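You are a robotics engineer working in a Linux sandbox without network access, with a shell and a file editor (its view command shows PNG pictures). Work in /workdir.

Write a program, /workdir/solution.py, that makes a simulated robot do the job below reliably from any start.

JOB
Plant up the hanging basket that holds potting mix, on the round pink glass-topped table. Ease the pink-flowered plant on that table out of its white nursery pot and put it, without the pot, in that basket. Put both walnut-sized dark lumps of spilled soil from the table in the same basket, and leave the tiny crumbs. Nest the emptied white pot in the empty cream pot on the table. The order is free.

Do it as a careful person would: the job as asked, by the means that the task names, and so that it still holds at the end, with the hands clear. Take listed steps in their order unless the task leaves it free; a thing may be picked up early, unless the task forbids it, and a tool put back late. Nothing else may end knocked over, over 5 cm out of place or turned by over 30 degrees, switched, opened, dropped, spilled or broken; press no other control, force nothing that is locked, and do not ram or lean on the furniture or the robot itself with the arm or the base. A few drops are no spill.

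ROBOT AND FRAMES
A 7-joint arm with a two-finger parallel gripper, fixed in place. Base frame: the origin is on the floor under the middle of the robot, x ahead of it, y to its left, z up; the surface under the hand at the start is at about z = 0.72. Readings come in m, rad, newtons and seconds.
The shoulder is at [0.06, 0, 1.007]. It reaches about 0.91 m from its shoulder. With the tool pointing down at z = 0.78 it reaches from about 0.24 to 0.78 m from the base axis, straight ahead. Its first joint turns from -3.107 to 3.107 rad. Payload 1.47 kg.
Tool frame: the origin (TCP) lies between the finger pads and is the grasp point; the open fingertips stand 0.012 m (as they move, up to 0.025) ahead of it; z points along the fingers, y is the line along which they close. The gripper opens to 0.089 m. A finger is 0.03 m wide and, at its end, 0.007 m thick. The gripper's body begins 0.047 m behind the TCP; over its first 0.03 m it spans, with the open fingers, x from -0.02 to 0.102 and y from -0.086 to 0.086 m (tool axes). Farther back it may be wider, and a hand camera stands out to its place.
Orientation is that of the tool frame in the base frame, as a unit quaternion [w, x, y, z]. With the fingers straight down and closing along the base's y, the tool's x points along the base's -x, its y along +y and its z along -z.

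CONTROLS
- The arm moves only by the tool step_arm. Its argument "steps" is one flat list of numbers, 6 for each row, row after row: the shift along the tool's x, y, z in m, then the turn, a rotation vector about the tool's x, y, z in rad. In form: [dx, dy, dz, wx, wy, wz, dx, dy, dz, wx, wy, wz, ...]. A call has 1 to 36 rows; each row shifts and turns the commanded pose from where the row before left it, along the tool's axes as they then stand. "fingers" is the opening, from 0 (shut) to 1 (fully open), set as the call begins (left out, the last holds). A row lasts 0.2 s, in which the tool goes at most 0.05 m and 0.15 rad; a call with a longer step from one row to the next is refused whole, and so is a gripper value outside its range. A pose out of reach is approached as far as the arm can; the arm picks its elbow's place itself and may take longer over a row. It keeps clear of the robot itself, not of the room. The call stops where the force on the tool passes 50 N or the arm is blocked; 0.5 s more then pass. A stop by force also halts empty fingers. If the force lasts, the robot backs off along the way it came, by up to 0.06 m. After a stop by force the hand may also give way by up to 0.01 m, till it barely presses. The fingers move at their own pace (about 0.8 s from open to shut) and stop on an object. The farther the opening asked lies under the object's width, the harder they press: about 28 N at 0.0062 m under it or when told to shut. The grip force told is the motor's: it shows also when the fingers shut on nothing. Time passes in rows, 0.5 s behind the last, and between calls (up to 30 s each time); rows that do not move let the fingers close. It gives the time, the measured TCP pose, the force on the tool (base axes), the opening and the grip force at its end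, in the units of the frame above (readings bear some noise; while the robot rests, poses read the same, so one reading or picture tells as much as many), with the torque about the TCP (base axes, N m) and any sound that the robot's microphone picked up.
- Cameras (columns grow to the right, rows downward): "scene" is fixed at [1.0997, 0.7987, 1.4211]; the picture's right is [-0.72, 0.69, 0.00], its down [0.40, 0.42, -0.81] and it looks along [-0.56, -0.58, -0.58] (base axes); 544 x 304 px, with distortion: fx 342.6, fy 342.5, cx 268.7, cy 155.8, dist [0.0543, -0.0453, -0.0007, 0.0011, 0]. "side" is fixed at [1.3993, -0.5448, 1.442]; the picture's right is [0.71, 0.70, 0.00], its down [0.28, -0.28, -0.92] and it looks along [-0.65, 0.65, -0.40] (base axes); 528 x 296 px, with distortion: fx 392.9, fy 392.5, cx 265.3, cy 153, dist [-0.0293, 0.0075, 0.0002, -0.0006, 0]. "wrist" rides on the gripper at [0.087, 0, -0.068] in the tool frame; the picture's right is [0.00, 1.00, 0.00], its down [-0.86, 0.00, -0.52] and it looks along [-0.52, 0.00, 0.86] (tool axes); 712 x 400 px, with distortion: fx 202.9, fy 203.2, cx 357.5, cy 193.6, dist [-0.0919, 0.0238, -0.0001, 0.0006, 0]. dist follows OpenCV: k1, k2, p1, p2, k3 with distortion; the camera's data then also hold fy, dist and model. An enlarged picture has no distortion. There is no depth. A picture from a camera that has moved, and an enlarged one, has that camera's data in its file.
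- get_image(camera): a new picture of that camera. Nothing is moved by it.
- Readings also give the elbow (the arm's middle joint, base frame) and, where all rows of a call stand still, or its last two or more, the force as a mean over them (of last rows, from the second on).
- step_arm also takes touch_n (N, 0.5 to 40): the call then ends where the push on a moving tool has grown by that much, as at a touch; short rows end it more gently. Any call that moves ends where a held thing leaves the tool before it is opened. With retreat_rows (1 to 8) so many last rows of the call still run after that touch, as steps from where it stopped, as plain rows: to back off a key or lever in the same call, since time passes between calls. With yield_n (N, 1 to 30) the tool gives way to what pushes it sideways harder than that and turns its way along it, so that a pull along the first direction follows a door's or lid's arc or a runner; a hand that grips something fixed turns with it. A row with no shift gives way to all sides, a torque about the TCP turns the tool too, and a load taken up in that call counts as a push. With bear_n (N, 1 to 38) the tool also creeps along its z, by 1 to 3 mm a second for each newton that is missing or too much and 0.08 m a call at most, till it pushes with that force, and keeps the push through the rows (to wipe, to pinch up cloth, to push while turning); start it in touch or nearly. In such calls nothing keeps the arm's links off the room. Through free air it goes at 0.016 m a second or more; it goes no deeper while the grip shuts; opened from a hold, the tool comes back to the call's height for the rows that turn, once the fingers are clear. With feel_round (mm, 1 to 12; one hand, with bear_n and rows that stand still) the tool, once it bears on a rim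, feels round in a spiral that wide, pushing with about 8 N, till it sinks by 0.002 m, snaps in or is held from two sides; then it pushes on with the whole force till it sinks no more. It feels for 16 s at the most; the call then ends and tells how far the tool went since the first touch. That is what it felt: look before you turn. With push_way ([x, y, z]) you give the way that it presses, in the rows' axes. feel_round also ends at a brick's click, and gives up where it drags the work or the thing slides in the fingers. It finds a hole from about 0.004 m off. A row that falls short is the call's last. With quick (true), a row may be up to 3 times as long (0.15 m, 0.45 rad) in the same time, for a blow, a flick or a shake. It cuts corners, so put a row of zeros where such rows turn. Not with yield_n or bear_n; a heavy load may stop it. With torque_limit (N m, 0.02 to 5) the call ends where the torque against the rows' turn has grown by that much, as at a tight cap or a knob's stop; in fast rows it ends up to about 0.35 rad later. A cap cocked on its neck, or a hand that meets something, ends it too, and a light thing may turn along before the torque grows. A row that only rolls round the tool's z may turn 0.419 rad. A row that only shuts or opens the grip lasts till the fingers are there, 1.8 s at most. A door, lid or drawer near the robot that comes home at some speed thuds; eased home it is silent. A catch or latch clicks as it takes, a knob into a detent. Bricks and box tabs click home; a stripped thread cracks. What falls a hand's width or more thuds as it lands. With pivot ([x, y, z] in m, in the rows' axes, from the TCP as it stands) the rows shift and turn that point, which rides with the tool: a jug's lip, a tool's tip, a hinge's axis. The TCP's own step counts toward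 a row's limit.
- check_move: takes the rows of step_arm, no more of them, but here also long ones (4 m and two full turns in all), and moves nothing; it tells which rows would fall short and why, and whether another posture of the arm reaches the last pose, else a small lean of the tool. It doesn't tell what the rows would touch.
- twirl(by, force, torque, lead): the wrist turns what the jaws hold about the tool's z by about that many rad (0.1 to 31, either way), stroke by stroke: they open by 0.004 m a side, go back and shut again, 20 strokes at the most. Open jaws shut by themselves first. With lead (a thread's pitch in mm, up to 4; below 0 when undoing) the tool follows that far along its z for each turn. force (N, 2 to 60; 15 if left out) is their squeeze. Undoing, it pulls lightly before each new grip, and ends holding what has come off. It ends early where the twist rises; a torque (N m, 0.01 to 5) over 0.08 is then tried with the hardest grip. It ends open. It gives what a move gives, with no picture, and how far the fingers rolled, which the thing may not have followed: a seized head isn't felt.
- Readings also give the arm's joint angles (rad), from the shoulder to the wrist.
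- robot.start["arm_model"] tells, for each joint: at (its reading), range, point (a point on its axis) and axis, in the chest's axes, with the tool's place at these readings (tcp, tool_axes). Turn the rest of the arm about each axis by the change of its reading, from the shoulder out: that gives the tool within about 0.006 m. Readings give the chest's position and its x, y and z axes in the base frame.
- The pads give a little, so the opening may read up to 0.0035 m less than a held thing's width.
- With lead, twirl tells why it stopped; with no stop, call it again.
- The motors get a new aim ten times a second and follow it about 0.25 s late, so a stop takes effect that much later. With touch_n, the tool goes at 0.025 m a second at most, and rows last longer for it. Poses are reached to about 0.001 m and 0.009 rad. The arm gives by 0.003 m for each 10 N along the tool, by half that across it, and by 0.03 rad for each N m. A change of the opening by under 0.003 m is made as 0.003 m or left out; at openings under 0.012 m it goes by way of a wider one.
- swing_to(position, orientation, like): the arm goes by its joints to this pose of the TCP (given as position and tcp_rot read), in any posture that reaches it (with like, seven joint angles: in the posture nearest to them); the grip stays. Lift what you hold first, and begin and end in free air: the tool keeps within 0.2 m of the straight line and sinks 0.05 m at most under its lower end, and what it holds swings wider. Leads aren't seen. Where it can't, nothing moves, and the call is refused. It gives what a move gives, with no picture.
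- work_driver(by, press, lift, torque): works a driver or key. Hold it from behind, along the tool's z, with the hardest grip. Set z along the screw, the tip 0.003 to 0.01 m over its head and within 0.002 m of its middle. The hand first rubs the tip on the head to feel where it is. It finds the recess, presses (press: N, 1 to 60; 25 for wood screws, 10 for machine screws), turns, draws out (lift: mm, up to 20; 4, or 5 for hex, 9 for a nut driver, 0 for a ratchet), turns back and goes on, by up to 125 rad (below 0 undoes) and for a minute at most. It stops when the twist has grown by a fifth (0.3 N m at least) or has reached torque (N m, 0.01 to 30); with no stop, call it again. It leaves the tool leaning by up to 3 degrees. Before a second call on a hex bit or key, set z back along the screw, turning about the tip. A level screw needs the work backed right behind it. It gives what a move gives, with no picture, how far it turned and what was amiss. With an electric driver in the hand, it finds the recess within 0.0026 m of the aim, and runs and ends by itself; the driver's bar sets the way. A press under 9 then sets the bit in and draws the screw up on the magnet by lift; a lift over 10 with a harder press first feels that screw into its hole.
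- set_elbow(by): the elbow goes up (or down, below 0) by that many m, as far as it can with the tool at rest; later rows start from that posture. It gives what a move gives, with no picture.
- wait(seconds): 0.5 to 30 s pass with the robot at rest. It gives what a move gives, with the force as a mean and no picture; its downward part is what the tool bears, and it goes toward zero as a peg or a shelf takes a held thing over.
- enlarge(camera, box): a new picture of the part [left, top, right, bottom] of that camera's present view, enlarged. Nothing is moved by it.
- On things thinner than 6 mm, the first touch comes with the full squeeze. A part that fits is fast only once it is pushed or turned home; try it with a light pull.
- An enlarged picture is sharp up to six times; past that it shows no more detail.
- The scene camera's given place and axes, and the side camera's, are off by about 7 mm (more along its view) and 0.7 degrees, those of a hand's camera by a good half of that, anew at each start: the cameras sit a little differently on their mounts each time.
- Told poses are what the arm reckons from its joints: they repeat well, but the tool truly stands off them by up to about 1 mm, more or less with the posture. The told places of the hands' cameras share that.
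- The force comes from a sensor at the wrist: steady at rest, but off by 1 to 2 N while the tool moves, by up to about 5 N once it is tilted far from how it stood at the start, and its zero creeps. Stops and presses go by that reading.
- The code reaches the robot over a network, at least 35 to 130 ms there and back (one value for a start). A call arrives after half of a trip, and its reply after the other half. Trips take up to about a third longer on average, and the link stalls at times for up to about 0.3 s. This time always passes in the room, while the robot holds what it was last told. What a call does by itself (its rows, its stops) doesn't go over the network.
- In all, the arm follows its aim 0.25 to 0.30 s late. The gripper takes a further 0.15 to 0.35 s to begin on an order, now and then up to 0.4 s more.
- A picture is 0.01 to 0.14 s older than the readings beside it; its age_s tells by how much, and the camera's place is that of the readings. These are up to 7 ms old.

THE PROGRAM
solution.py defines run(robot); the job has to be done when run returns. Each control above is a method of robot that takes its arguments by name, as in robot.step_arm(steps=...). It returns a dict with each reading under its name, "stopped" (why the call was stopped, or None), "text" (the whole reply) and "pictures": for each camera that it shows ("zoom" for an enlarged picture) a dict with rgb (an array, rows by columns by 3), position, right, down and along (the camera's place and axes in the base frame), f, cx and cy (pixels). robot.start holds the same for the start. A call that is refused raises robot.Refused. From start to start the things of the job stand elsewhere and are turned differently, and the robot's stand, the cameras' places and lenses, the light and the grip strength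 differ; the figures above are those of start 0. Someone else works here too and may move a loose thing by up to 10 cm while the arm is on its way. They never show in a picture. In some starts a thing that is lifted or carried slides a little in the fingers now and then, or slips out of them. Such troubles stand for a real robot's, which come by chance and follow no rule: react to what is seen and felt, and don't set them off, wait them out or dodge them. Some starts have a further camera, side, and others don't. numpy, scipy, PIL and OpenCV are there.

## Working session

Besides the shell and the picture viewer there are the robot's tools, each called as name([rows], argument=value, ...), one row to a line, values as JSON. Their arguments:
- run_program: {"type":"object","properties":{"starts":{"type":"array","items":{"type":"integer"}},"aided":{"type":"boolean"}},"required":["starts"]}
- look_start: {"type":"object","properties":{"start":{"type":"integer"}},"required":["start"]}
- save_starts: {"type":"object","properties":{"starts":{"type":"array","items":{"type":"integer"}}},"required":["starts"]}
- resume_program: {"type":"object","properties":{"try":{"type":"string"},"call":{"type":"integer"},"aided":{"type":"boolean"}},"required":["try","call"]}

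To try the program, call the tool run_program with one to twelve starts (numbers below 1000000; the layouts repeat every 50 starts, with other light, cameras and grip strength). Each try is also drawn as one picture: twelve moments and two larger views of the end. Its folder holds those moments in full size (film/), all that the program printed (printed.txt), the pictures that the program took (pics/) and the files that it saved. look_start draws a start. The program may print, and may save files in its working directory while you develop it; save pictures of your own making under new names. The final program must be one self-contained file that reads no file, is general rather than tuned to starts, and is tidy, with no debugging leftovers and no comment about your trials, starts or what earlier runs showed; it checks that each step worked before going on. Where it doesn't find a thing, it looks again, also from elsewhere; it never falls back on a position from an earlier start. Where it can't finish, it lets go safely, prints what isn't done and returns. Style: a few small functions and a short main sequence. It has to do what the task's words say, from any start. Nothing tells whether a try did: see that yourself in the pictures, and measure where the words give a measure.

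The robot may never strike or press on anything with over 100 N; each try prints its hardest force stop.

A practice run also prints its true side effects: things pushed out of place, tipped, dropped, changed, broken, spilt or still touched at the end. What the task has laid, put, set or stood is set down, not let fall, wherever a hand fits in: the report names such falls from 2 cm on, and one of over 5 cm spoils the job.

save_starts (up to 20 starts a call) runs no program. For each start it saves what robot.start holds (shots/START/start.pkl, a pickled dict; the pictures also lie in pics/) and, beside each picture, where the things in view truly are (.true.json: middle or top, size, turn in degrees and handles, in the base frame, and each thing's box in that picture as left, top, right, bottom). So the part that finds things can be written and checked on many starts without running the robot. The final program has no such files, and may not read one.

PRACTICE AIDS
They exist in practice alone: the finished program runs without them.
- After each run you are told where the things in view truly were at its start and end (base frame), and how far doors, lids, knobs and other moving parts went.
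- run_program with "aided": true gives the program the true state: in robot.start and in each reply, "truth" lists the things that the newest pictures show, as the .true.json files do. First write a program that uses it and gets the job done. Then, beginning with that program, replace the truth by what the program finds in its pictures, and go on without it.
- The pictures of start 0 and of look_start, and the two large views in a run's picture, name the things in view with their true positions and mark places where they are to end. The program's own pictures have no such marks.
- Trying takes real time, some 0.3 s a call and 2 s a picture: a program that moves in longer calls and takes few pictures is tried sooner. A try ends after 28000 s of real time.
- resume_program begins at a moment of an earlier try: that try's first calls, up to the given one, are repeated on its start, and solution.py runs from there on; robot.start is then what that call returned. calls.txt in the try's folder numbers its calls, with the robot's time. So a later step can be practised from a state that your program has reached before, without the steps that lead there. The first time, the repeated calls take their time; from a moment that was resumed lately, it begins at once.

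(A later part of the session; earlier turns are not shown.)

```bash
cd /workdir && ls runs/136_start111 runs/136_start111/film; cat solution.py | sed -n 1,420p
```

```text
runs/136_start111:
calls.txt
film
film.png
pics
printed.txt
solution.py

runs/136_start111/film:
00_0s.png
01_26s.png
02_45s.png
03_73s.png
04_97s.png
05_115s.png
06_149s.png
07_180s.png
08_224s.png
09_282s.png
10_334s.png
11_403s.png
"""Plant up the hanging basket.

The foliage gives the fingers no hold, so the plant is unpotted as a gardener would: the pot is
tipped over the table and drawn off the root ball, which is then lifted by its sides.
"""
from contextlib import suppress
from itertools import product

import cv2
import numpy as np
from scipy.spatial.transform import Rotation, Slerp

UP = np.array([0.0, 0.0, 1.0])
TABLE = 0.72
OPEN = 0.089
POT_FOOT, POT_RIM, POT_HEIGHT = 0.0375, 0.0535, 0.122
BALL_FOOT, BALL_TOP, BALL_HEIGHT = 0.033, 0.0455, 0.105
BASKET_RIM, BASKET_HEIGHT = 0.187, 0.155
GLASS, TABLE_RIM = 0.29, 0.306
LYING, POT_LYING, NESTED = 69, 82.5, 0.036
TRAVEL = 1.07
# How far beyond the basket's middle the plant is set, to leave the hand room behind it.
REACH = 0.108

# Places on the table are given by their distance from its middle and their angle from the basket.
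# Where the emptied pot is stood; the ways between plant and cream pot; the places before the basket's rim.
STAND = (0.247, 214.8)
LOW_WAYS = ([], [(0.21, 215)], [(0.16, 222)], [(0.11, 230)], [(0.21, 215), (0.11, 230)], [(0.16, 222), (0.11, 230)])
GATES = ((0.05, 240), (0.12, 260))
# The pot's mouth while it is drawn off the root ball: along the table, over it, and the pot's tilt.
POUR = ((0.116, 0.04, 80), (0.11, 0.05, 95), (0.095, 0.052, 106), (0.07, 0.05, 106), (0.04, 0.042, 106),
        (0.03, 0.024, 103), (0.018, 0.009, 100), (-0.025, 0.007, 99), (-0.04, 0.03, 97))
# The hand on its way out of the basket: back, up, and the dip of the fingers.
EXIT = ((0.03, 0.008, 24), (0.06, 0.018, 27), (0.09, 0.035, 30), (0.115, 0.075, 37), (0.14, 0.13, 45), (0.16, 0.25, 50))
# How far the hand is round the pot from the top while tipping it.
POUR_SIDE = 35
# The hand on the root ball (forward and up in the ball's axes, and the dip): as it is taken, and as it usually hangs.
BALL_HOLD, SAGGED_HOLD = (-0.004, 0.072, 16), (-0.005, 0.071, 13)
# The hand on its way along the lying root ball.
SLIDE_ON = ((-0.11, 0.012, 13), (-0.045, 0.015, 13), (-0.02, 0.025, 13), (-0.011, 0.048, 14), BALL_HOLD)
# A lump's narrow and long width as it is seen, loose soil and all, and that of its firm core.
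NARROW_CORE = ((0.028, 0.0405, 0.045), (0.024, 0.0364, 0.0377))
LONG_CORE = ((0.035, 0.042, 0.0465, 0.0485), (0.0305, 0.0375, 0.038, 0.045))


class Setback(Exception):
    """A step did not work; it can be tried again after a new look."""


class Slip(Setback):
    """The held thing has left the fingers."""


# ---------------------------------------------------------------- geometry (angles in degrees)

def unit(v):
    return v / np.linalg.norm(v)


def heading(azimuth):
    return np.array([np.cos(np.radians(azimuth)), np.sin(np.radians(azimuth)), 0.0])


def azimuth_of(v):
    return np.degrees(np.arctan2(v[1], v[0]))


def wrapped(angle):
    return (angle + 180) % 360 - 180


def turn(axis, angle):
    return Rotation.from_rotvec(np.radians(angle) * np.asarray(axis, float)).as_matrix()


def at_height(p, z):
    return np.array([p[0], p[1], z])


def apart(a, b):
    return np.hypot(a[0] - b[0], a[1] - b[1])


def above(place):
    """The nearest point to a place that the arm reaches with ease at the height of travel."""
    radius = np.hypot(place[0], place[1])
    return at_height(np.asarray(place) * np.clip(radius, 0.34, 0.66) / radius, TRAVEL)


def tool(azimuth, pitch=0.0, roll=0.0):
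    """Fingers down, then raised by pitch towards the azimuth; the camera is behind or below."""
    return turn(UP, azimuth) @ turn([0, 1, 0], 180 - pitch) @ turn(UP, roll)


def leaning(azimuth, tilt):
    """A thing's axes (forward, left, own up) when it is tipped towards the azimuth."""
    return turn(UP, azimuth) @ turn([0, 1, 0], tilt)


def rotation_vector(matrix):
    return Rotation.from_matrix(matrix).as_rotvec()


# ---------------------------------------------------------------- arm

class Kinematics:
    def __init__(self, start):
        model = start["arm_model"]
        self.zero = np.array(model["at"])
        self.limits = np.array(model["range"])
        self.points = np.array(model["point"]) + start["chest position"]
        self.axes = np.array([unit(np.array(a)) for a in model["axis"]])
        self.tcp = np.array(model["tcp"]) + start["chest position"]
        self.frame = Rotation.from_quat(np.roll(start["tcp_rot"], -1)).as_matrix()

    def forward(self, joints):
        R, t, points, axes = np.eye(3), np.zeros(3), [], []
        turns = Rotation.from_rotvec(self.axes * (joints - self.zero)[:, None]).as_matrix()
        for step, point, axis in zip(turns, self.points, self.axes):
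            points.append(R @ point + t)
            axes.append(R @ axis)
            t, R = t + R @ (point - step @ point), R @ step
        return R @ self.tcp + t, R @ self.frame, np.array(points), np.array(axes)

    def solve(self, joints, p, R, rounds):
        joints, ease = np.array(joints, float), np.array([1, 1, 0.3, 1, 1, 1, 1])
        for _ in range(rounds):
            now, frame, points, axes = self.forward(joints)
            error = np.r_[p - now, 0.3 * rotation_vector(R @ frame.T)]
            J = np.vstack([np.cross(axes, now - points).T, 0.3 * axes.T]) * ease
            step = ease * (J.T @ np.linalg.solve(J @ J.T + 1e-4 * np.eye(6), error))
            joints += step * min(1, 0.4 / max(np.abs(step).max(), 1e-9))
        return joints, np.linalg.norm(error)

    def posture(self, p, R):
        """The joint angles of the elbow-up arm at the pose, and how far it stays off the pose."""
        joints = np.array([np.arctan2(p[1], p[0]), 0.4, 0, 1.7, 0, 1.05, 0])
        joints[6] = swing_and_twist(self.forward(joints)[1], R)[1]
        joints, error = self.solve(joints, p, R, 16)
        joints[6] = np.radians(wrapped(np.degrees(joints[6])))
        return joints, error

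    def at_ease(self, p, R):
        """Whether the arm holds the pose with its elbow well bent."""
        joints, error = self.posture(p, R)
        return error < 0.002 and joints[3] > 0.75

    def reaches(self, p, R, obstacles):
        """Whether the arm holds the pose away from its stops, with its forearm clear of the obstacles."""
        joints, error = self.posture(p, R)
        room = np.minimum(joints - self.limits[:, 0], self.limits[:, 1] - joints)
        _, _, points, axes = self.forward(joints)
        forearm = points[4] - np.outer([0, 0.07, 0.14], axes[4])
        return (error < 0.002 and room.min() > 0.25 and joints[3] > 0.75 and joints[5] > 0.2
                and least_gap(forearm, 0.055, obstacles) > 0)

    def passes(self, poses, obstacles):
        """Whether the arm gets from the first pose through the others, with no roll across the wrist's stop."""
        return (all(self.reaches(*pose, obstacles) for pose in poses[:0:-1])
                and np.abs(np.diff([self.posture(*pose)[0][6] for pose in poses])).max() < np.pi)


def swing_and_twist(R0, R1):
    """The turn from R0 to R1 as a swing of the tool's z and a twist about it (rad)."""
    normal = np.cross(R0[:, 2], R1[:, 2])
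    size = np.linalg.norm(normal)
    swing = normal / max(size, 1e-9) * np.arctan2(size, R0[:, 2] @ R1[:, 2])
    return swing, rotation_vector((Rotation.from_rotvec(swing).as_matrix() @ R0).T @ R1)[2]


class Arm:
    def __init__(self, robot):
        self.robot = robot
        self.kinematics = Kinematics(robot.start)
        self.aim = OPEN
        self.read(robot.start)

    def read(self, reply):
        self.p = np.array(reply["position"])
        self.R = Rotation.from_quat(np.roll(reply["tcp_rot"], -1)).as_matrix()
        self.joints = np.array(reply["joint angles"])
        self.force = np.array(reply["ft_force"])
        self.width, self.squeeze = reply["grip_width"], reply["finger_force"]

    def way(self, poses, step, sweep):
        """Poses a short step apart, from here on; the wrist rolls the way that avoids its stop."""
        way, joints = [(self.p, self.R)], self.joints
        for p1, R1 in poses:
            p0, R0 = way[-1]
            swing, twist = swing_and_twist(R0, R1)

            def pose(s):
                swung = Rotation.from_rotvec(s * swing).as_matrix() @ R0
                return p0 + s * (p1 - p0), swung @ turn(UP, np.degrees(s * twist))

            for s in np.linspace(0, 1, 7)[1:]:
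                joints, _ = self.kinematics.solve(joints, *pose(s), 2)
            if abs(joints[6]) > np.pi + 0.1 and abs(twist) > 0.3:
                other_way = 2 * np.pi * np.sign(joints[6])
                twist, joints[6] = twist - other_way, joints[6] - other_way
            angle = np.hypot(np.linalg.norm(swing), twist)
            count = int(np.ceil(max(np.linalg.norm(p1 - p0) / step, angle / sweep) - 1e-6))
            way += [pose(s) for s in np.linspace(0, 1, count + 1)[1:]]
        return way

    def off(self, pose):
        p, R = pose
        return np.linalg.norm(self.p - p) + 0.15 * np.linalg.norm(rotation_vector(self.R.T @ R))

    def follow(self, poses, step=0.04, sweep=0.13, **options):
        """Move through the poses. Returns whether a touch that was asked for ended the move."""
        way = self.way(poses, step, sweep)
        while len(way) > 1:
            rows = [np.r_[Ra.T @ (pb - pa), rotation_vector(Ra.T @ Rb)]
                    for (pa, Ra), (pb, Rb) in zip(way[:36], way[1:37])]
            reply = self.robot.step_arm(steps=np.ravel(rows).tolist(), **options)
            self.read(reply)
            stop, done = reply["stopped"] or "", len(rows)
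            if "touch_n" in options and "changed by" in stop:
                return True
            if "left the tool" in stop:
                self.rest()
                if not self.holds():
                    self.grip(self.aim + 0.015)
                    raise Slip("it slipped out of the fingers")
                nearest = min(range(done + 1), key=lambda k: self.off(way[k]))
                way = self.way(way[min(nearest + 1, len(way) - 1):], 1.1 * step, 1.1 * sweep)
            elif stop:
                raise Setback(stop)
            else:
                way = way[done:]
        if self.off(poses[-1]) > 0.02:
            raise Setback("the arm fell short")
        return False

    def go(self, p, R=None, **options):
        return self.follow([(np.array(p), self.R if R is None else R)], **options)

    def lower(self, z, force):
        """Go straight down till something is felt, to the height z at most."""
        return self.go(at_height(self.p, z), step=0.004, touch_n=force)

    def grip(self, width):
        before, self.aim = self.width, width
        self.read(self.robot.step_arm(steps=[0.0] * 6, fingers=float(np.clip(width / OPEN, 0, 1))))
        if abs(self.width - before) < 0.0015 < abs(self.width - width):
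            self.rest()

    def holds(self):
        return self.squeeze > 1.2 and self.width > 0.002

    def rest(self, seconds=0.5):
        self.read(self.robot.wait(seconds=seconds))

    def load(self):
        self.rest()
        return -self.force[2]

    def aloft(self, p, R):
        """The frame for the height of travel over a pose: its own, or with the fingers straight down."""
        if self.kinematics.at_ease(above(p), R):
            return R
        return Rotation.from_rotvec(swing_and_twist(R, tool(0))[0]).as_matrix() @ R

    def travel(self, p, R, opening):
        """With the hand empty: rise above everything on the table, swing over, and come down."""
        if self.p[2] < TRAVEL - 0.02:
            self.go(above(self.p), self.aloft(self.p, self.R))
        over = self.aloft(p, R)
        try:
            self.read(self.robot.swing_to(position=above(p).tolist(),
                                          orientation=np.roll(Rotation.from_matrix(over).as_quat(), 1).tolist(),
                                          like=self.kinematics.posture(above(p), over)[0].tolist()))
        except self.robot.Refused:
            self.go(above(p), over)
        self.go(p, R, fingers=opening / OPEN)


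# ---------------------------------------------------------------- room for the hand

def hand_balls(width):
    """Balls (x, y, z, radius in the tool frame) that cover the hand and its camera."""
    y = width / 2
    pairs = [(0, y, 0.003, 0.016), (0, y + 0.015, -0.03, 0.02), (0, 0.03 + 0.8 * y, -0.06, 0.021)]
    return np.array(pairs + [(x, -y, z, r) for x, y, z, r in pairs] + [
        (0, 0, -0.065, 0.03), (0, 0, -0.11, 0.055), (0, 0, -0.16, 0.055), (0, 0, -0.21, 0.055),
        (0.05, 0, -0.085, 0.018), (0.087, 0, -0.075, 0.022)])


def least_gap(points, radii, obstacles):
    """The least gap between balls and obstacles, which are rings: (middle, radii, heights over the table)."""
    gap = np.inf
    for middle, inner, outer, low, high in obstacles:
        r, z = np.linalg.norm(points[..., :2] - middle[:2], axis=-1), points[..., 2] - TABLE
        out = np.array([np.maximum(inner - r if inner else -1, r - outer), np.maximum(low - z, z - high)])
        distance = np.linalg.norm(np.maximum(out, 0), axis=0) + np.minimum(out.max(axis=0), 0)
        gap = min(gap, (distance - radii).min())
    return gap


def clearance(poses, width, obstacles):
    """The least gap between the hand and the obstacles on the way through the poses."""
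    knots, times = np.arange(len(poses)), np.linspace(0, len(poses) - 1, 10 * len(poses) - 9)
    places = np.array([np.interp(times, knots, along) for along in zip(*(p for p, _ in poses))]).T
    frames = Slerp(knots, Rotation.from_matrix([R for _, R in poses]))(times).as_matrix()
    balls = hand_balls(width)
    return least_gap(places[:, None] + balls[:, :3] @ frames.transpose(0, 2, 1), balls[:, 3], obstacles)


def best_way(arm, ways, width, obstacles, enough, in_hand=False):
    """Of (cost, poses) pairs, the reachable poses that best weigh cost against room (in mm)."""
    gaps = [clearance(poses, width, obstacles) for _, poses in ways]
    ranks = [cost - 1000 * (min(gap, enough) + 3 * min(gap, 0)) for (cost, _), gap in zip(ways, gaps)]
    for k in np.argsort(ranks):
        if (in_hand or gaps[k] > -0.008) and arm.kinematics.passes(ways[k][1], obstacles):
            return ways[k][1]
    raise Setback("there is no room for the hand")


def drawn_back(p, R, distance, straight):
    """The pose at a distance along a way out that runs straight back for a stretch and then up."""
    return p - min(distance, straight) * R[:, 2] + max(distance - straight, 0) * UP, R


# ---------------------------------------------------------------- pictures

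def solid(*circles):
    """Points on circles (radius, height) about a thing's axis; their hull is its shape."""
    return np.array([radius * heading(angle) + height * UP
                     for radius, height in circles for angle in range(0, 360, 12)])


POT = solid((POT_FOOT, 0), (POT_RIM, POT_HEIGHT))
BALL = solid((BALL_FOOT + 0.002, 0.001), (BALL_TOP, BALL_HEIGHT - 0.002))
LEAVES = solid((0.11, 0.135), (0.115, 0.18), (0.07, 0.235))
CLOD = solid((0.012, -0.012), (0.018, -0.005), (0.018, 0.005), (0.012, 0.012))
JAR = solid((0.045, 0), (0.045, 0.15))
BASKET = solid((0.11, 0), (0.165, 0.08), (BASKET_RIM, BASKET_HEIGHT))
BALL_SIDE = np.array([[np.interp(height, (0, BALL_HEIGHT), (BALL_FOOT, BALL_TOP)) * heading(angle) + height * UP
                       for angle in range(142, 219, 2)] for height in np.arange(0.016, 0.056, 0.001)])
# The blossoms on the plant's trailing branch, with the branch towards -x.
BLOSSOMS = np.array([(-0.098, 0.038, 0.048), (-0.086, -0.022, 0.072), (-0.106, 0.026, 0.116), (-0.074, -0.05, 0.144)])


def placed(shape, foot, axes=np.eye(3)):
    return foot + shape @ axes.T


def ramp(values, middle, softness):
    return np.clip((values - middle) / softness, -1, 1)


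def hand_parts(width):
    """Corner points, in the tool frame, of the parts of the hand that its camera sees."""
    y, tip = width / 2, 0.027 - 0.012 * (width / OPEN) ** 2
    boxes = [((y - 0.003, y + 0.013), (-0.03, tip)), ((y - 0.008, y + 0.034), (-0.07, tip - 0.038)),
             ((0, 0.08), (-0.08, -0.042))]
    return [np.array([(x, side * y, z) for x in (-0.02, 0.019) for y in ys for z in zs])
            for ys, zs in boxes for side in (1, -1)]


class View:
    """A picture with its camera. Its colours are kept as brightness, redness and yellowness."""

    def __init__(self, picture, hand=np.eye(3), mounting=np.zeros(3)):
        self.hand = hand
        self.origin = picture["position"] + hand @ mounting
        self.axes = np.array([picture["right"], picture["down"], picture["along"]])
        self.focal = np.array([picture["f"], picture.get("fy", picture["f"])])
        self.centre = np.array([picture["cx"], picture["cy"]])
        self.distortion = np.array(picture.get("dist", np.zeros(5)))
        self.size = picture["rgb"].shape[:2]
        r, g, b = np.log(cv2.GaussianBlur(picture["rgb"].astype(np.float32), (0, 0), 1.2) + 8).transpose(2, 0, 1)
        self.colours = np.array([(r + g + b) / 3, r - g, g - b])
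        self.pink = (r - g > 0.35) & (g - b < -0.08)

    def pixels(self, points):
        local = (points - self.origin) @ self.axes.T
        xy = local[..., :2] / np.maximum(local[..., 2:], 0.002)
        r2 = np.minimum((xy ** 2).sum(axis=-1, keepdims=True), ((self.centre / self.focal) ** 2).sum())
        k1, k2 = self.distortion[:2]
        return np.clip(self.centre + self.focal * xy * (1 + k1 * r2 + k2 * r2 ** 2), -9000, 9000)

    def sample(self, image, points):
        return cv2.remap(image.astype(np.float32), self.pixels(points).astype(np.float32), None, cv2.INTER_LINEAR)

    def outline(self, points):
        """The window of the picture that the hull of the points lies in, and its mask there."""
        hull = cv2.convexHull(np.round(16 * self.pixels(points)).astype(np.int32))[:, 0]
        low = np.clip(hull.min(axis=0) // 16, 0, np.array(self.size[::-1]) - 1)
        high = np.clip(hull.max(axis=0) // 16 + 2, low + 1, self.size[::-1])
        mask = cv2.fillConvexPoly(np.zeros((high - low)[::-1], np.uint8), hull - 16 * low, 1, shift=4)
        return (slice(low[1], high[1]), slice(low[0], high[0])), mask.astype(bool)

    def region(self, hulls):
        covered = np.zeros(self.size, bool)
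        for window, mask in map(self.outline, hulls):
            covered[window] |= mask
        return covered

    def classify(self, table, hand):
        """Maps of how much each pixel speaks for (1) or against (-1) pots, soil, leaves and basket."""
        camera = np.array([[self.focal[0], 0, self.centre[0]], [0, self.focal[1], self.centre[1]], [0, 0, 1]])
        grid = np.indices(self.size)[::-1].reshape(2, -1).T.astype(float)
        xy = cv2.undistortPoints(grid[:, None], camera, self.distortion)[:, 0]
        rays = (np.c_[xy, np.ones(len(xy))] @ self.axes).reshape(*self.size, 3)
        ground = self.origin + rays * (TABLE - self.origin[2]) / np.minimum(rays[..., 2:], -1e-3)
        reach = np.linalg.norm(ground - table, axis=2)
        free = ~self.region(hand)
        bright, red, yellow = self.colours
        grey = free & (reach < GLASS) & (np.abs(red - 0.06) < 0.15) & (np.abs(yellow) < 0.1)
        grey = grey if grey.sum() > 200 else free
        grey = grey & (yellow < np.percentile(yellow[grey], 10) + 0.04)
        glass = grey & (np.abs(bright - np.percentile(bright[grey], 35)) < 0.25)
        bright, red, yellow = self.colours - np.median(self.colours[:, glass], axis=1)[:, None, None]
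        green = (red < -0.12) & (yellow > 0.12)
        flowers = self.pink & (np.abs(reach - TABLE_RIM) > 0.03)
        plain = free & (cv2.dilate((green | flowers).astype(np.uint8), np.ones((3, 3))) == 0)
        pale = np.maximum(ramp(bright, 0.5, 0.2), np.minimum(ramp(bright, 0.1, 0.1), ramp(yellow, 0.1, 0.03)))
        floor = (reach > TABLE_RIM) & (yellow < 0.08) & (pale > 0)
```

View /workdir/runs/136_start111/film.png

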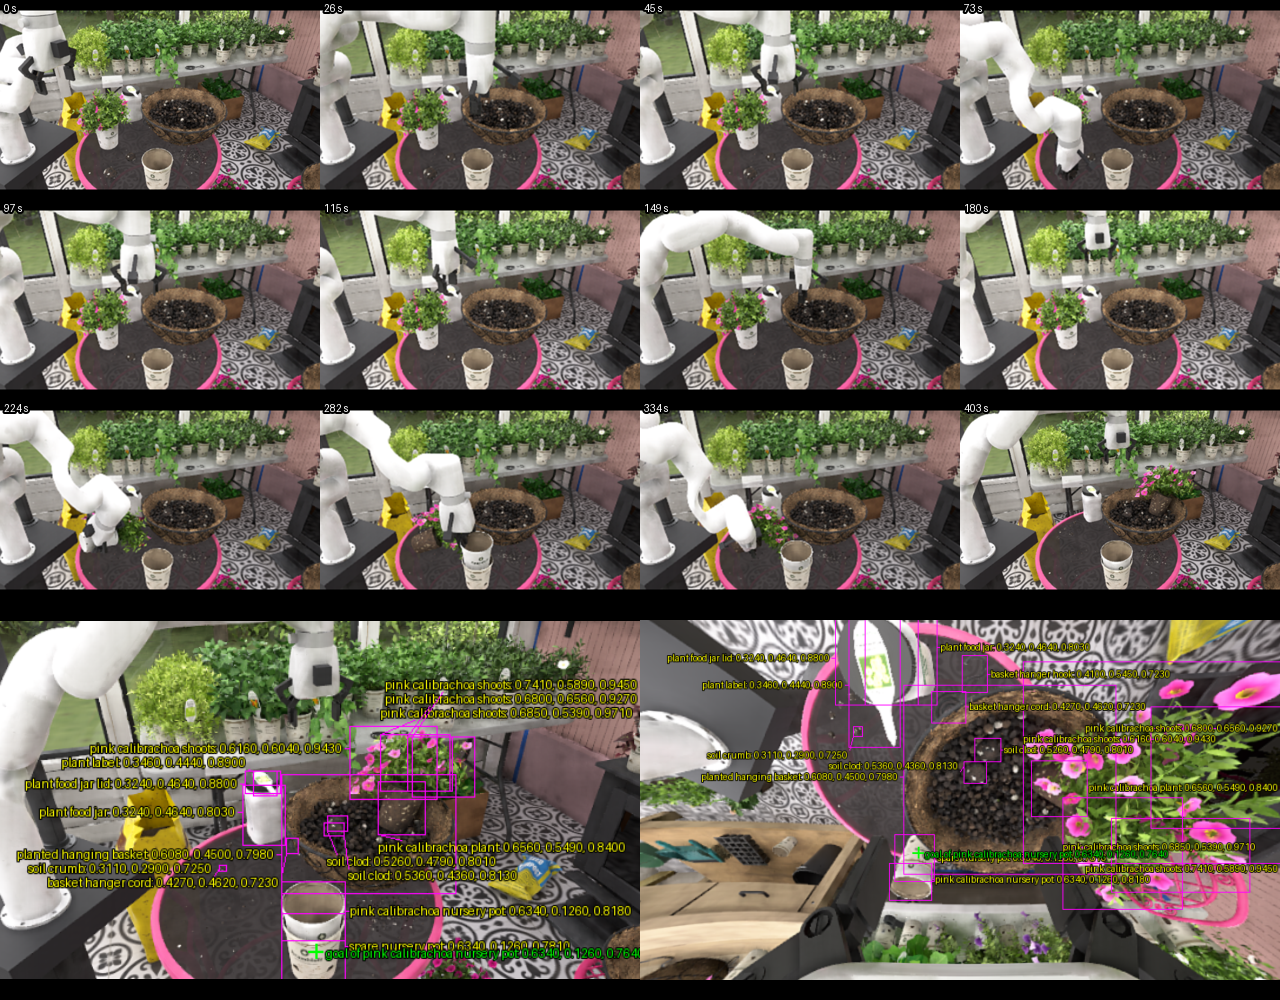

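```bash
cd /workdir && sed -n 420,1253p solution.py | head -c 29000
```

```text
        floor = (reach > TABLE_RIM) & (yellow < 0.08) & (pale > 0)
        dull = cv2.morphologyEx(bright, cv2.MORPH_OPEN, np.ones((9, 9))) < 0.55
        earthy = np.minimum(ramp(yellow, 0.06, 0.03), ramp(red, 0, 0.03))
        self.maps = {
            "pot": np.where(self.pink, -1, pale) * (plain & ~floor),
            "clod": np.where(dull, ramp(yellow, 0.04, 0.025), -1) * (plain & (reach < TABLE_RIM + 0.02)),
            "ball": np.where(dull, earthy, -1) * (plain & (bright > -0.5)),
            "leaves": np.where(green | flowers & (reach < GLASS), 1, -0.4 * ~self.pink) * free,
            "blossoms": cv2.GaussianBlur(np.float32(flowers & (reach < GLASS)), (0, 0), 3),
            "basket": np.where(bright < -0.3, 0, np.minimum(ramp(yellow, 0.1, 0.05), ramp(red, 0.06, 0.04))) * plain}
        return self


class Evidence:
    """What some views say about one kind of thing, with other known things blanked out."""

    def __init__(self, views, kind, others=()):
        self.layers = [(view, view.maps[kind] * ~view.region(others)) for view in views]

    def votes(self, points):
        """The votes inside the outline of the points, and how many pixels that outline holds."""
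        total, area = 0.0, 1
        for view, image in self.layers:
            window, mask = view.outline(points)
            total, area = total + image[window][mask].sum(), area + mask.sum()
        return total, area

    def score(self, points):
        return self.votes(points)[0]

    def share(self, points):
        return np.divide(*self.votes(points))


def climb(score, guesses, steps):
    """From the best of the guesses, step uphill with ever shorter steps."""
    best = np.array(max(guesses, key=score), float)
    value, steps = score(best), np.diag(steps)
    moves = [a + b for a in (*steps, *-steps) for b in (0 * a, *steps, *-steps) if a @ b == 0]
    for scale in 0.5 ** np.arange(5):
        for _ in range(20):
            top, move = max(((score(best + scale * move), move) for move in moves), key=lambda pair: pair[0])
            if top <= value:
                break
            value, best = top, best + scale * move
    return best


def places_around(middle, radius, step):
    span = np.arange(-int(radius / step), int(radius / step) + 1) * step
    return [(middle[0] + x, middle[1] + y) for x in span for y in span if np.hypot(x, y) <= radius]


def flat_grid(middle, radius, step, z):
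    span = np.arange(-radius, radius, step)
    x, y = np.meshgrid(middle[0] + span, middle[1] + span)
    return np.dstack([x, y, np.full_like(x, z)])


def ring_mean(image, inner, outer, step):
    """At each cell of a flat grid, the mean of the image over a ring round it."""
    span = np.arange(-int(outer / step), int(outer / step) + 1) * step
    distance = np.hypot(*np.meshgrid(span, span))
    ring = (inner <= distance) & (distance < outer)
    return cv2.filter2D(image, -1, ring / ring.sum())


def find_table(views):
    """The middle of the pink ring, and the share of the ring that was seen."""
    grid = flat_grid((0, 0), 1.2, 0.004, TABLE)
    pink = sum(view.sample(view.pink, grid) for view in views) / len(views)
    fit = sum(sign * ring_mean(pink, TABLE_RIM + a, TABLE_RIM + b, 0.004)
              for sign, a, b in ((1, -0.012, 0.012), (-0.5, -0.04, -0.02), (-0.5, 0.02, 0.04)))
    return grid[np.unravel_index(fit.argmax(), fit.shape)], fit.max()


def find_upright(evidence, shape, middle, radius, z=TABLE):
    """The foot of the best fitting upright thing near the middle, and how well it fills its outline."""
    def points(place):
        return placed(shape, at_height(place, z))

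    place = climb(lambda place: evidence.score(points(place)), places_around(middle, radius, 0.02), (0.008, 0.008))
    return at_height(place, z), evidence.share(points(place))


def find_clods(evidence, table):
    """The places of walnut-sized brown patches with bare glass round them, the clearest first."""
    grid = flat_grid(table, TABLE_RIM + 0.04, 0.002, TABLE + 0.015)
    layers = [view.sample(image, grid) for view, image in evidence.layers]
    say = np.maximum(sum(np.abs(layer) for layer in layers), 1)
    brown = sum(layers) / say
    inside = ring_mean(brown, 0, 0.015, 0.002)
    around = ring_mean(brown, 0.03, 0.04, 0.002)
    fit = np.where((inside > 0.45) & (around < -0.15), inside - around, 0)
    fit[np.linalg.norm(grid[..., :2] - table[:2], axis=2) > TABLE_RIM] = 0
    clods = []
    while fit.max() > 1.25:
        peak = grid[np.unravel_index(fit.argmax(), fit.shape)]
        distance = np.linalg.norm(grid - peak, axis=2)
        clods.append(grid[(distance < 0.027) & (brown > 0)].mean(axis=0))
        fit[distance < 0.032] = 0
    return clods


def clod_outline(view, clod):
    """A lump's narrow and long widths and the azimuth of its length, from an enlarged view from above."""
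    grid = flat_grid(clod, 0.05, 0.0007, clod[2])
    distance = np.linalg.norm(grid - clod, axis=2)
    bright, yellow = (cv2.blur(view.sample(view.colours[k], grid), (2, 2)) for k in (0, 2))
    soil, around = distance < 0.012, np.abs(distance - 0.04) < 0.005
    yellow[bright > np.median(bright[soil]) + 0.5] = np.percentile(yellow[around], 30)
    edge = 0.25 * np.median(yellow[soil]) + 0.75 * np.percentile(yellow[around], 65)
    brown = cv2.morphologyEx(np.uint8((yellow > edge) & (distance < 0.035)), cv2.MORPH_OPEN, np.ones((4, 4)))
    patches = cv2.findContours(brown, cv2.RETR_EXTERNAL, cv2.CHAIN_APPROX_NONE)[0]
    patch = max(patches, key=cv2.contourArea, default=None)
    if patch is None or min(cv2.minAreaRect(patch)[1]) < 30:
        raise Setback("the lump is no longer there")
    points = grid[cv2.fillConvexPoly(0 * brown, cv2.convexHull(patch), 1) > 0]
    slant = (view.origin - clod)[:2] / (view.origin - clod)[2]
    spreads, ways = np.linalg.eigh(np.cov(points[:, :2].T) - 0.007 ** 2 * np.outer(slant, slant))
    return 4 * np.sqrt(np.abs(spreads)), azimuth_of(ways[:, 1])


def find_lying(evidence, shape, tilt, middle, radius, azimuths=range(0, 360, 30)):
    """Foot and axes of the best fitting thing that lies tipped on the edge of its foot."""
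    edge, height = np.hypot(*shape[0, :2]), shape[-1, 2]

    def pose(x, y, azimuth):
        axes = leaning(azimuth, tilt)
        return at_height((x, y) - height / 2 * axes[:2, 2], TABLE + edge * np.sin(np.radians(tilt))), axes

    def score(values):
        return evidence.score(placed(shape, *pose(*values)))

    places = places_around(middle, radius, 0.025)
    fits = [climb(score, [(*place, azimuth) for place in places], (0.008, 0.008, 8)) for azimuth in azimuths]
    foot, axes = pose(*max(fits, key=score))
    return foot, axes, evidence.share(placed(shape, foot, axes))


def find_branch(views, foot, axes):
    """The angle of the trailing branch round the lying plant, from the top towards its left."""
    angles = np.arange(-130, 131)
    points = np.array([placed(BLOSSOMS, foot, axes @ turn(UP, -angle)) for angle in angles])
    pink = np.array([view.sample(view.maps["blossoms"], points) for view in views])
    return angles[(pink.min(axis=0) + pink.mean(axis=0)).sum(axis=1).argmax()]


# ---------------------------------------------------------------- what is where

class Job:
    """The arm, and where the things were last seen. A thing's place is the middle of its foot."""

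    def __init__(self, robot):
        self.robot, self.arm = robot, Arm(robot)
        self.table, _ = find_table([View(picture) for picture in robot.start["pictures"].values()])
        self.basket = self.ahead = self.lane = self.jar = self.cream_home = self.fallen = None
        self.plant = self.branch = self.hold = None
        self.pots, self.clods, self.gathered, self.planted = {}, [], 0, False
        self.mounting = np.zeros(3)

    def spot(self, distance, angle):
        """A place on the table, by its distance from the middle and its angle from the basket."""
        return self.table + distance * heading(self.ahead + angle)

    def hulls(self, *but):
        things = {"basket": [placed(1.03 * BASKET, self.basket)]}
        things.update({name: [placed(1.12 * POT, foot - 0.01 * UP)] for name, foot in self.pots.items()})
        if self.plant:
            things["plant"] = [placed(1.1 * BALL, *self.plant)]
        if self.jar is not None:
            things["jar"] = [placed(1.1 * JAR, self.jar)]
        return [hull for name, hulls in things.items() if name not in but for hull in hulls]

    def obstacles(self, *but):
        rings = [(self.basket, *ring)
                 for ring in ((0.165, 0.192, 0.13, 0.157), (0.14, 0.175, 0.09, 0.13), (0, 0.15, 0, 0.06))]
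        rings += [(foot, 0, *ring) for name, foot in self.pots.items() if name not in but
                  for ring in ((0.046, 0, 0.07), (POT_RIM, 0.07, POT_HEIGHT + foot[2] - TABLE))]
        rings += [(clod, 0, 0.022, 0, 0.03) for clod in self.clods]
        if self.jar is not None:
            rings += [(self.jar, 0, 0.052, 0, 0.17), (self.jar, 0, 0.1, 0.165, 0.175)]
        if "plant" in but:
            return rings
        foot, axes = self.plant
        if axes[2, 2] < 0.8:
            return rings + [(foot + 0.17 * axes[:, 2], 0, 0.11, 0, 0.22), (foot + 0.055 * axes[:, 2], 0, 0.055, 0, 0.1)]
        return rings + [(foot, 0, radius, low + foot[2] - TABLE, high + foot[2] - TABLE)
                        for radius, low, high in ((0.085, 0.122, 0.25), (0.105, 0.135, 0.215), (0.125, 0.145, 0.18))]

    def view(self):
        self.arm.rest()
        picture = self.robot.get_image(camera="wrist")["pictures"]["wrist"]
        hand = [placed(part, self.arm.p, self.arm.R) for part in hand_parts(self.arm.width)]
        return View(picture, self.arm.R, self.mounting).classify(self.table, hand)

    def close_view(self, view, place):
        column, row = np.clip(view.pixels(place), 36, np.array(view.size[::-1]) - 37).astype(int).tolist()
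        reply = self.robot.enlarge(camera="wrist", box=[column - 36, row - 36, column + 36, row + 36])
        return View(reply["pictures"]["zoom"], self.arm.R, self.mounting)

    def sides(self, target):
        first = np.copysign(80, self.arm.joints[6])
        return azimuth_of(target) + np.array([first, -first, 180, 125, -125])

    def look(self, see, target, back, azimuths, count=2):
        """View the target from one side after another; tells whether `see` found what it looks for."""
        views = []
        for azimuth in azimuths:
            self.arm.travel(above(target - back * heading(azimuth)), tool(azimuth), OPEN)
            views.append(self.view())
            if len(views) >= count and see(views[-count:]):
                return True
        return False

    def find(self, see, target, back=0.04, azimuths=None):
        if not self.look(see, target, back, self.sides(target) if azimuths is None else azimuths):
            raise Setback("it is not to be seen from any side")

    def see_table(self, views):
        self.table, ring = find_table(views)
        self.pots, self.plant, self.jar = {}, None, None
        if ring < 0.1 or not self.see_basket(views):
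            return False
        self.ahead = azimuth_of(self.basket - self.table)
        if not (self.see_potted(views) and self.see_pot(views, "cream", self.table, GLASS)):
            return False
        jar, share = find_upright(Evidence(views, "pot", self.hulls()), JAR, self.table, GLASS)
        self.jar = jar if share > 0.1 else None
        return True

    def see_mounting(self, views):
        """Find the camera's offset on the hand that makes all the views agree on the cream pot's place."""
        feet, shares = zip(*(find_upright(Evidence([view], "pot", self.hulls("cream")), POT, self.pots["cream"], 0.12)
                             for view in views))
        equations = np.vstack([np.c_[np.eye(2), -view.hand[:2, :2]] for view in views])
        solution, misfit = np.linalg.lstsq(equations, np.array(feet)[:, :2].ravel(), rcond=None)[:2]
        if min(shares) < 0.25 or misfit[0] > 0.007 ** 2:
            return False
        self.mounting[:2] += solution[2:]
        return True

    def see_basket(self, views):
        foot, share = find_upright(Evidence(views, "basket"), BASKET, self.table, 0.26)
        if share < 0.12 or apart(foot, self.table) > GLASS:
            return False
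        self.basket, self.lane = foot, azimuth_of(foot) + 28
        return True

    def see_potted(self, views):
        foot, share = find_upright(Evidence(views, "leaves", self.hulls("white", "plant")), LEAVES, self.table, GLASS)
        if share < 0.25:
            return False
        if not self.see_pot(views, "white", foot, 0.03, 0.025):
            self.pots["white"] = foot
        self.plant = (self.pots["white"], np.eye(3))
        return True

    def see_pot(self, views, name, near, radius, least=0.25):
        others = self.hulls(name, *(["plant"] if self.plant and apart(self.plant[0], near) < 0.04 else []))
        shape = np.r_[POT, POT - (near[2] - TABLE) * UP]
        foot, share = find_upright(Evidence(views, "pot", others), shape, near, radius, near[2])
        if share > least:
            self.pots[name] = foot
        return share > least

    def see_clods(self, views):
        self.see_basket(views)
        if not self.planted:
            self.see_potted(views)
            self.see_pot(views, "cream", self.pots["cream"], 0.12)
        self.clods = find_clods(Evidence(views, "clod", self.hulls()), self.table)
        return bool(self.clods)

    def see_ball(self, views):
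        foot, axes, share = find_lying(Evidence(views, "ball", self.hulls("plant")), BALL, LYING, self.table, GLASS)
        leafy = Evidence(views, "leaves").share(placed(LEAVES, foot, axes))
        if share < 0.25 or leafy < 0.15 or apart(foot, self.table) > TABLE_RIM + 0.03:
            return False
        self.plant = (foot, axes)
        self.branch = find_branch(views, foot, axes)
        return True

    def see_pots(self, views):
        """Find both empty pots; the white one may have fallen over."""
        self.see_basket(views)
        if not self.see_pot(views, "cream", self.pots["cream"], 0.12):
            return False
        evidence, near = Evidence(views, "pot", self.hulls("white")), self.pots["white"]
        foot, share = find_upright(evidence, POT, near, 0.2)
        *fallen, lying_share = find_lying(evidence, POT, POT_LYING, near, 0.2, range(0, 360, 45))
        self.fallen = fallen if evidence.score(placed(POT, *fallen)) > evidence.score(placed(POT, foot)) else None
        if (lying_share if self.fallen else share) < 0.25:
            return False
        self.pots["white"] = foot
        return True

    def see_planted(self, views):
        foot, share = find_upright(Evidence(views, "leaves"), LEAVES, self.basket, 0.25, TABLE + 0.06)
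        self.planted = share > 0.2 and apart(foot, self.basket) < BASKET_RIM + 0.06
        if self.planted:
            self.plant = (foot, np.eye(3))
        return self.planted


def stand_clear(job):
    """Set down whatever is held, let go of it, and draw the hand back."""
    arm = job.arm
    if arm.holds():
        with suppress(Setback):
            arm.lower(TABLE + 0.025, 2.5)
        arm.grip(arm.width + 0.015)
    if arm.p[2] < TRAVEL - 0.05:
        with suppress(Setback):
            arm.go(arm.p - 0.14 * arm.R[:, 2], step=0.012)


def survey(job):
    job.find(job.see_table, job.table, 0.15)
    job.look(job.see_mounting, job.pots["cream"], 0.04, job.sides(job.pots["cream"]), 3)
    job.find(job.see_table, job.table, 0.15)
    return True


# ---------------------------------------------------------------- the lumps of soil

def measure_clod(job, clod):
    """A lump's place, the narrow and long widths of its firm core, and the azimuth of its flat flanks."""
    def merit(camera):
        sight = np.linspace(clod, camera, 12)[1:]
        return min(least_gap(sight, 0, job.obstacles()), 0.04) - 0.1 * apart(camera, clod)

    camera = max((at_height(place, TRAVEL + 0.07) for place in places_around(clod, 0.15, 0.03)), key=merit)
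    azimuth = next(side for side in job.sides(clod) if (clod - camera) @ heading(side) > -0.035)
    job.arm.travel(above(camera + 0.087 * heading(azimuth)), tool(azimuth), OPEN)
    view = job.view()
    evidence = Evidence([view], "clod", job.hulls())
    seen = [c for c in find_clods(evidence, job.table) if apart(c, clod) < 0.02]
    if not seen and evidence.share(placed(CLOD, clod)) < 0:
        raise Setback("no lump is to be seen there from above")
    clod = (clod + seen[0]) / 2 if seen else clod
    (narrow, long), length = clod_outline(job.close_view(view, clod), clod)
    flanks = length + np.interp(narrow, (0.0438, 0.0453), (1, 23))
    return clod, (np.interp(narrow, *NARROW_CORE), np.interp(long, *LONG_CORE)), flanks


def grasp_clod(job, clod):
    """Take a lump across its narrow way if the hand has room for that, or else across its length."""
    arm = job.arm
    clod, widths, flanks = measure_clod(job, clod)

    def way(quarter, askew, pitch, straight):
        reach = 0.024 * np.cos(np.radians(pitch)) + 0.013 * np.sin(np.radians(abs(pitch)))
        azimuth = flanks + 90 * quarter + askew
        place = at_height(clod - 0.011 * np.sin(np.radians(pitch)) * heading(azimuth), TABLE + 0.003 + reach)
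        poses = [drawn_back(place, tool(azimuth, pitch), distance, straight) for distance in (0.2, 0.11, 0.06, 0.03, 0)]
        poses.insert(0, (above(poses[0][0]), tool(azimuth)))
        return 18 * (quarter % 2) + askew ** 2 / 50 + abs(pitch) / 6 - 5 * straight, poses

    ways = [way(*choice) for choice in product(range(4), (-18, -9, 0, 9, 18), range(-56, 49, 8), (0.03, 0.11, 0.2))]
    poses = best_way(arm, ways, 0.06, job.obstacles(), 0.01)
    place, R = poses[-1]
    arm.travel(*poses[0], 0.062)
    if arm.follow(poses[1:4], touch_n=6):
        failure = "something is in the hand's way"
    elif Evidence([job.view()], "clod", job.hulls()).share(placed(CLOD, clod)) < -0.2:
        failure = "the lump is no longer there"
    elif arm.follow(poses[4:], step=0.005, touch_n=3) and arm.p[2] > place[2] + 0.005:
        failure = "something is under the fingers"
    elif close_on_clod(arm, widths[int(abs(R[:, 1] @ heading(flanks)) > 0.7)]):
        return
    else:
        failure = "missed the lump"
    arm.grip(0.055)
    arm.follow([pose for pose in poses[::-1] if pose[0][2] > arm.p[2] + 0.005])
    raise Setback(failure)


def close_on_clod(arm, width):
    """Close in one go: jaws that stop just short of their aim jolt a lump apart, and a deep aim crushes it."""
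    arm.grip(width + 0.008)
    opening = arm.aim - 0.0032 if arm.squeeze > 0.9 else width - 0.0035
    while opening > 0.015:
        arm.grip(opening)
        if arm.width > opening + 0.001 and arm.squeeze > 3.5:
            return True
        opening -= 0.0032 if arm.squeeze > 0.9 else 0.004
    return False


def exposure(job, poses):
    """How long, and how near the table's edge, a carried thing hangs high over the glass."""
    return sum(max(np.linalg.norm(b - a), 0.3 * np.linalg.norm(rotation_vector(Ra.T @ Rb)))
               * np.clip((a[2] + b[2]) / 2 - 0.78, 0, 0.1) * apart((a + b) / 2, job.table) ** 2
               for (a, Ra), (b, Rb) in zip(poses, poses[1:]))


def carry_clod(job, angle):
    """Carry the lump low to the table's middle, in one sweep over the basket's rim, and down onto the mix."""
    arm, place = job.arm, job.basket + 0.092 * heading(job.lane + angle)
    start, R, azimuth = arm.p + 0.006 * UP, arm.R, azimuth_of(-arm.R[:, 0])

    def way_over(straight, stops, gate, z, by, turned_at):
        back = start - straight * R[:, 2]
        places = [start, back, at_height(back, max(back[2], TABLE + 0.06))]
        places += [job.spot(*stop) + 0.075 * UP for stop in stops]
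        places += [at_height((places[-1] + job.spot(*gate)) / 2, z), at_height(job.spot(*gate), z)]
        turned_at = max(len(places) - turned_at, 3)
        poses = [(p, R if k < turned_at else tool(azimuth + by)) for k, p in enumerate(places)]
        return 9000 * exposure(job, poses) + 20 * z + abs(by) / 60, poses

    def way_in(azimuth, lean):
        R = turn(heading(azimuth_of(place) - 90), lean) @ tool(azimuth)
        poses = [over[-1]] + [(at_height(place, z), R) for z in (0.92, 0.88, 0.825)]
        return lean / 10 + np.linalg.norm(rotation_vector(over[-1][1].T @ R)) / 2, poses

    choices = product((0.024, 0.11, 0.2), LOW_WAYS, GATES, (0.925, 1.01), range(-90, 91, 45), (1, 3, 4))
    over = best_way(arm, [way_over(*choice) for choice in choices], 0.04, job.obstacles(), 0.009, True)
    choices = product(range(0, 360, 15), range(0, 33, 8))
    down = best_way(arm, [way_in(*choice) for choice in choices], 0.055, job.obstacles(), 0.008, True)
    arm.follow(over[:-2], step=0.02)
    arm.follow(over[-2:] + down[1:-1], step=0.048, sweep=0.145)
    if not arm.holds():
        raise Slip("the fingers are empty")
    for _ in range(2):
        arm.lower(0.8, 1.2)
        arm.rest(1)
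    arm.grip(arm.width + 0.01)
    arm.go(*down[1])


def gather_clod(job):
    sides = job.sides(job.table)
    if not job.look(job.see_clods, job.table, 0.15, sides if job.gathered < 2 else sides[:2]):
        return job.gathered >= 2
    clearest = job.clods[:max(1, 2 - job.gathered)]
    grasp_clod(job, job.clods.pop(np.argmax([apart(clod, job.pots["white"]) for clod in clearest])))
    try:
        carry_clod(job, 170 if job.planted else 98 + 36 * (job.gathered % 2))
    except Slip:
        if apart(job.arm.p, job.basket) > 0.16:
            raise
    job.gathered += 1
    return False


# ---------------------------------------------------------------- unpotting

def side_grasp(forward, up, dip, roll, azimuth=0):
    """A grasp from the side, as the place and frame of the tool in the thing's own axes."""
    return forward * heading(azimuth) + up * UP, tool(azimuth, 90 - dip, roll)


def held(place, axes, grasp, point=(0, 0)):
    """The tool pose that brings a point (forward, up) of a held thing with these axes to a place."""
    offset, frame = grasp
    return place + axes @ (offset - [point[0], 0, point[1]]), axes @ frame


def slew_to_reach(arm, pose_at, most):
    """By how much the hand's heading has to be turned to the right for a pose to be in easy reach."""
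    return next((slew for slew in range(0, most, 5) if arm.kinematics.at_ease(*pose_at(slew))), most)


def grasp_potted(job):
    """Come in under the leaves, rolled so that the camera passes them, and take the pot's sides."""
    arm = job.arm
    slew = slew_to_reach(arm, lambda by: held(job.pots["white"], np.eye(3),
                                              side_grasp(-0.15, 0.068, 17, 230, job.ahead + 74.6 - by)), 25)
    azimuth = job.ahead + 74.6 - slew

    def pose(back, rise, dip, roll=0):
        return job.pots["white"] - back * heading(azimuth) + (0.038 + rise) * UP, tool(azimuth, 90 - dip, 180 + roll)

    def see_again(within):
        before = job.pots["white"]
        if not job.see_pot([job.view()], "white", before, 0.02, 0.2) or apart(before, job.pots["white"]) > within:
            arm.follow([pose(0.15, 0.03, 17, 50), pose(0.19, 0.12, 35, 25)], step=0.02)
            raise Setback("the plant is no longer there")

    arm.travel(*pose(0.19, 0.29, 90), 0)
    arm.follow([pose(0.19, 0.12, 35, 25), pose(0.15, 0.03, 17, 50)])
    see_again(0.03)
    arm.follow([pose(0.15, 0.03, 17, 50), pose(0.075, 0.005, 17, 50), pose(0.075, 0, 12)], step=0.02, sweep=0.08)
    see_again(0.012)
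    arm.grip(OPEN)
    arm.go(*pose(0.03, 0, 12), step=0.004)
    lift_pot(arm, *pose(-0.01, 0, 12))
    return POUR_SIDE - slew


def lift_pot(arm, place, R):
    """Creep forward till the pot sits deep between the fingers, take it, and lift it off the table."""
    arm.go(place, R, step=0.0012)
    arm.grip(0.078)
    if not arm.holds():
        raise Setback("missed the pot")
    arm.go(arm.p + 0.02 * UP, step=0.01)


def carry_pot(arm, place, R):
    """A pot that slid in the fingers meets the table early; it is pressed upright and taken anew."""
    forward = unit(at_height(R[:, 2], 0))
    for _ in range(3):
        arm.go(place, R, step=0.02, sweep=0.08)
        if not arm.lower(place[2] - 0.011, 3):
            return
        arm.go(arm.p - 0.036 * forward - 0.012 * UP, step=0.0015, bear_n=10, push_way=(-R[2]).tolist())
        arm.grip(OPEN)
        arm.go(at_height(arm.p, TABLE + 0.038), tool(azimuth_of(forward), 78, 180), step=0.003)
        lift_pot(arm, arm.p + 0.012 * forward, arm.R)


def pour(job, hand, steeper):
    """Tip the pot till the leaves lie on the table, and draw it back off the root ball."""
    arm = job.arm
    grasp = side_grasp(-0.006, 0.036, 7.5, 180, hand)
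    spot, azimuth = job.spot(0.267, 178.5), job.ahead + 9.6

    def tipped(s):
        return held(spot + 0.02 * UP, leaning(azimuth + 30 * (1 - s), 5 + 53 * s), grasp, (POT_FOOT, 0))

    carry_pot(arm, *tipped(0))
    arm.follow([tipped(s) for s in np.linspace(0, 1, 9)])
    for along, rise, tilt in POUR:
        mouth = spot + along * heading(azimuth) + rise * UP
        arm.go(*held(mouth, leaning(azimuth, tilt + steeper), grasp, (POT_RIM, POT_HEIGHT)), step=0.004, sweep=0.04)
        if arm.squeeze < 7 and arm.aim > 0.07:
            arm.grip(arm.aim - 0.0032)
    arm.go(*held(job.spot(*STAND) + 0.15 * heading(azimuth + 170) + 0.07 * UP,
                 leaning(azimuth + 10, 55) @ turn(UP, 0.7 * hand), side_grasp(-0.008, 0.04, 8, 180)))


def stand_heading(job):
    def pose_at(slew):
        return held(job.spot(*STAND), np.eye(3), side_grasp(-0.1, 0.032, 18, 180, job.ahead + 44.6 - slew))

    return job.ahead + 44.6 - slew_to_reach(job.arm, pose_at, 40)


def right_pot(job):
    """Bring the pot upright, just over a free place beside the plant."""
    grasp = side_grasp(-0.008, 0.04, 8, 180)
    spot, azimuth = job.spot(*STAND), stand_heading(job)
    job.arm.follow([held(spot - 0.03 * heading(azimuth) + 0.03 * UP, leaning(azimuth, 4), grasp),
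                    held(spot + 0.02 * UP, leaning(azimuth, 4), grasp)])


def stand_pot(job):
    arm, azimuth = job.arm, stand_heading(job)
    if arm.lower(arm.p[2] - 0.035, 2) and arm.p[2] > TABLE + 0.046:
        arm.lower(TABLE + 0.04, 10)
    arm.grip(OPEN)
    start, R, u = arm.p, tool(azimuth, 72, 180), heading(azimuth)
    job.pots["white"] = job.spot(*STAND)
    arm.go(start - 0.008 * u - 0.008 * UP, R, step=0.004)
    arm.go(start - 0.09 * u - 0.008 * UP, R, step=0.008)
    arm.go(start - 0.12 * u + 0.2 * UP, tool(azimuth, 30, 180))


def pick_up_fallen(job):
    """Straddle the narrow end of the fallen pot, take it farther up, and stand it again."""
    arm, azimuth = job.arm, stand_heading(job)
    poses = [held(*job.fallen, side_grasp(forward, up, 8, 180))
             for forward, up in ((-0.16, 0.003), (-0.06, 0.003), (-0.008, 0.003), (-0.008, 0.04))]
    arm.travel(*poses[0], OPEN)
    arm.go(*poses[1])
    if arm.go(*poses[2], step=0.005, touch_n=3):
        raise Setback("the fingers met the pot")
    arm.go(*poses[3], step=0.004)
    arm.grip(0.079)
    if not arm.holds():
        raise Setback("missed the fallen pot")
    arm.go(at_height(arm.p, 0.97), step=0.02)
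    arm.go(at_height(job.spot(*STAND) - 0.06 * heading(azimuth), 0.97), tool(azimuth, 0, 180))
    arm.go(arm.p - 0.06 * UP, tool(azimuth, 70, 180))
    right_pot(job)
    stand_pot(job)


def unpot(job):
    if job.plant[1][2, 2] < 0.8 and job.look(job.see_ball, job.plant[0], 0.08, job.sides(job.plant[0])[:2]):
        return True
    job.find(job.see_potted, job.table, 0.15)
    hand = grasp_potted(job)
    full = job.arm.load()
    job.plant = (job.spot(0.237, 177) + 0.03 * UP, leaning(job.ahead, LYING))
    for steeper in (0, 6, 12):
        pour(job, hand, steeper)
        right_pot(job)
        emptied = full - job.arm.load() > 1.7
        if emptied:
            break
    stand_pot(job)
    return emptied


# ---------------------------------------------------------------- moving empty pots

def rim_pose(foot, side, flip, lean, rise):
    """The pinch on the wall of a pot at the given side, the pads parallel to the wall and leaning along it."""
    R = turn(heading(side + 90), 7) @ tool(side + 90 * flip, -lean)
    slant = 0.011 * np.sin(np.radians(lean)) * heading(side + 90 * flip)
    return foot + slant + (POT_RIM - 0.0025) * heading(side) + (POT_HEIGHT - 0.002 + rise) * UP, R


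def pinch_pot(job, name, target, lift, turns):
    """Pinch a pot's rim at a side where the hand has room all the way to the target."""
    arm, foot = job.arm, job.pots[name]

    def way(side, flip, lean, by):
        poses = [rim_pose(foot, side, flip, lean, rise) for rise in (0.16, 0.025, 0, lift + target[2] - foot[2])]
        poses += [rim_pose(target, side + by, flip, lean, rise) for rise in (lift, 0)]
        return lean + abs(by) / 30 + abs(wrapped(side + by - azimuth_of(-target))) / 60, poses

    ways = [way(*choice) for choice in product(ran
```

```bash
cd /workdir && for d in runs/136_start*; do echo "=== $d $(wc -l < $d/calls.txt) $(tail -1 $d/calls.txt | cut -c1-120)"; grep -i -E 'left the|thud|slip|sound' $d/calls.txt | cut -c1-200; cmp $d/solution.py solution.py; done; head -20 runs/136_start111/calls.txt | cut -c1-200
```

```text
=== runs/136_start105 217 217 396.2 s get_image
=== runs/136_start106 227 227 429.3 s get_image
=== runs/136_start107 217 217 402.2 s get_image
=== runs/136_start108 218 218 403.0 s get_image
=== runs/136_start109 218 218 403.5 s get_image
=== runs/136_start110 217 217 410.5 s get_image
=== runs/136_start111 224 224 402.8 s get_image
=== runs/136_start112 223 223 422.4 s get_image
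=== runs/136_start113 227 227 421.9 s get_image
=== runs/136_start114 217 217 409.8 s get_image
1 3.0 s swing_to
2 3.8 s step_arm
3 4.8 s wait
4 4.8 s get_image
5 8.9 s swing_to
6 9.7 s step_arm
7 10.8 s wait
8 10.8 s get_image
9 13.7 s swing_to
10 15.3 s step_arm
11 16.3 s wait
12 16.4 s get_image
13 21.0 s swing_to
14 21.8 s step_arm
15 22.8 s wait
16 22.8 s get_image
17 25.5 s swing_to
18 26.3 s step_arm
19 27.4 s wait
20 27.4 s get_image
```

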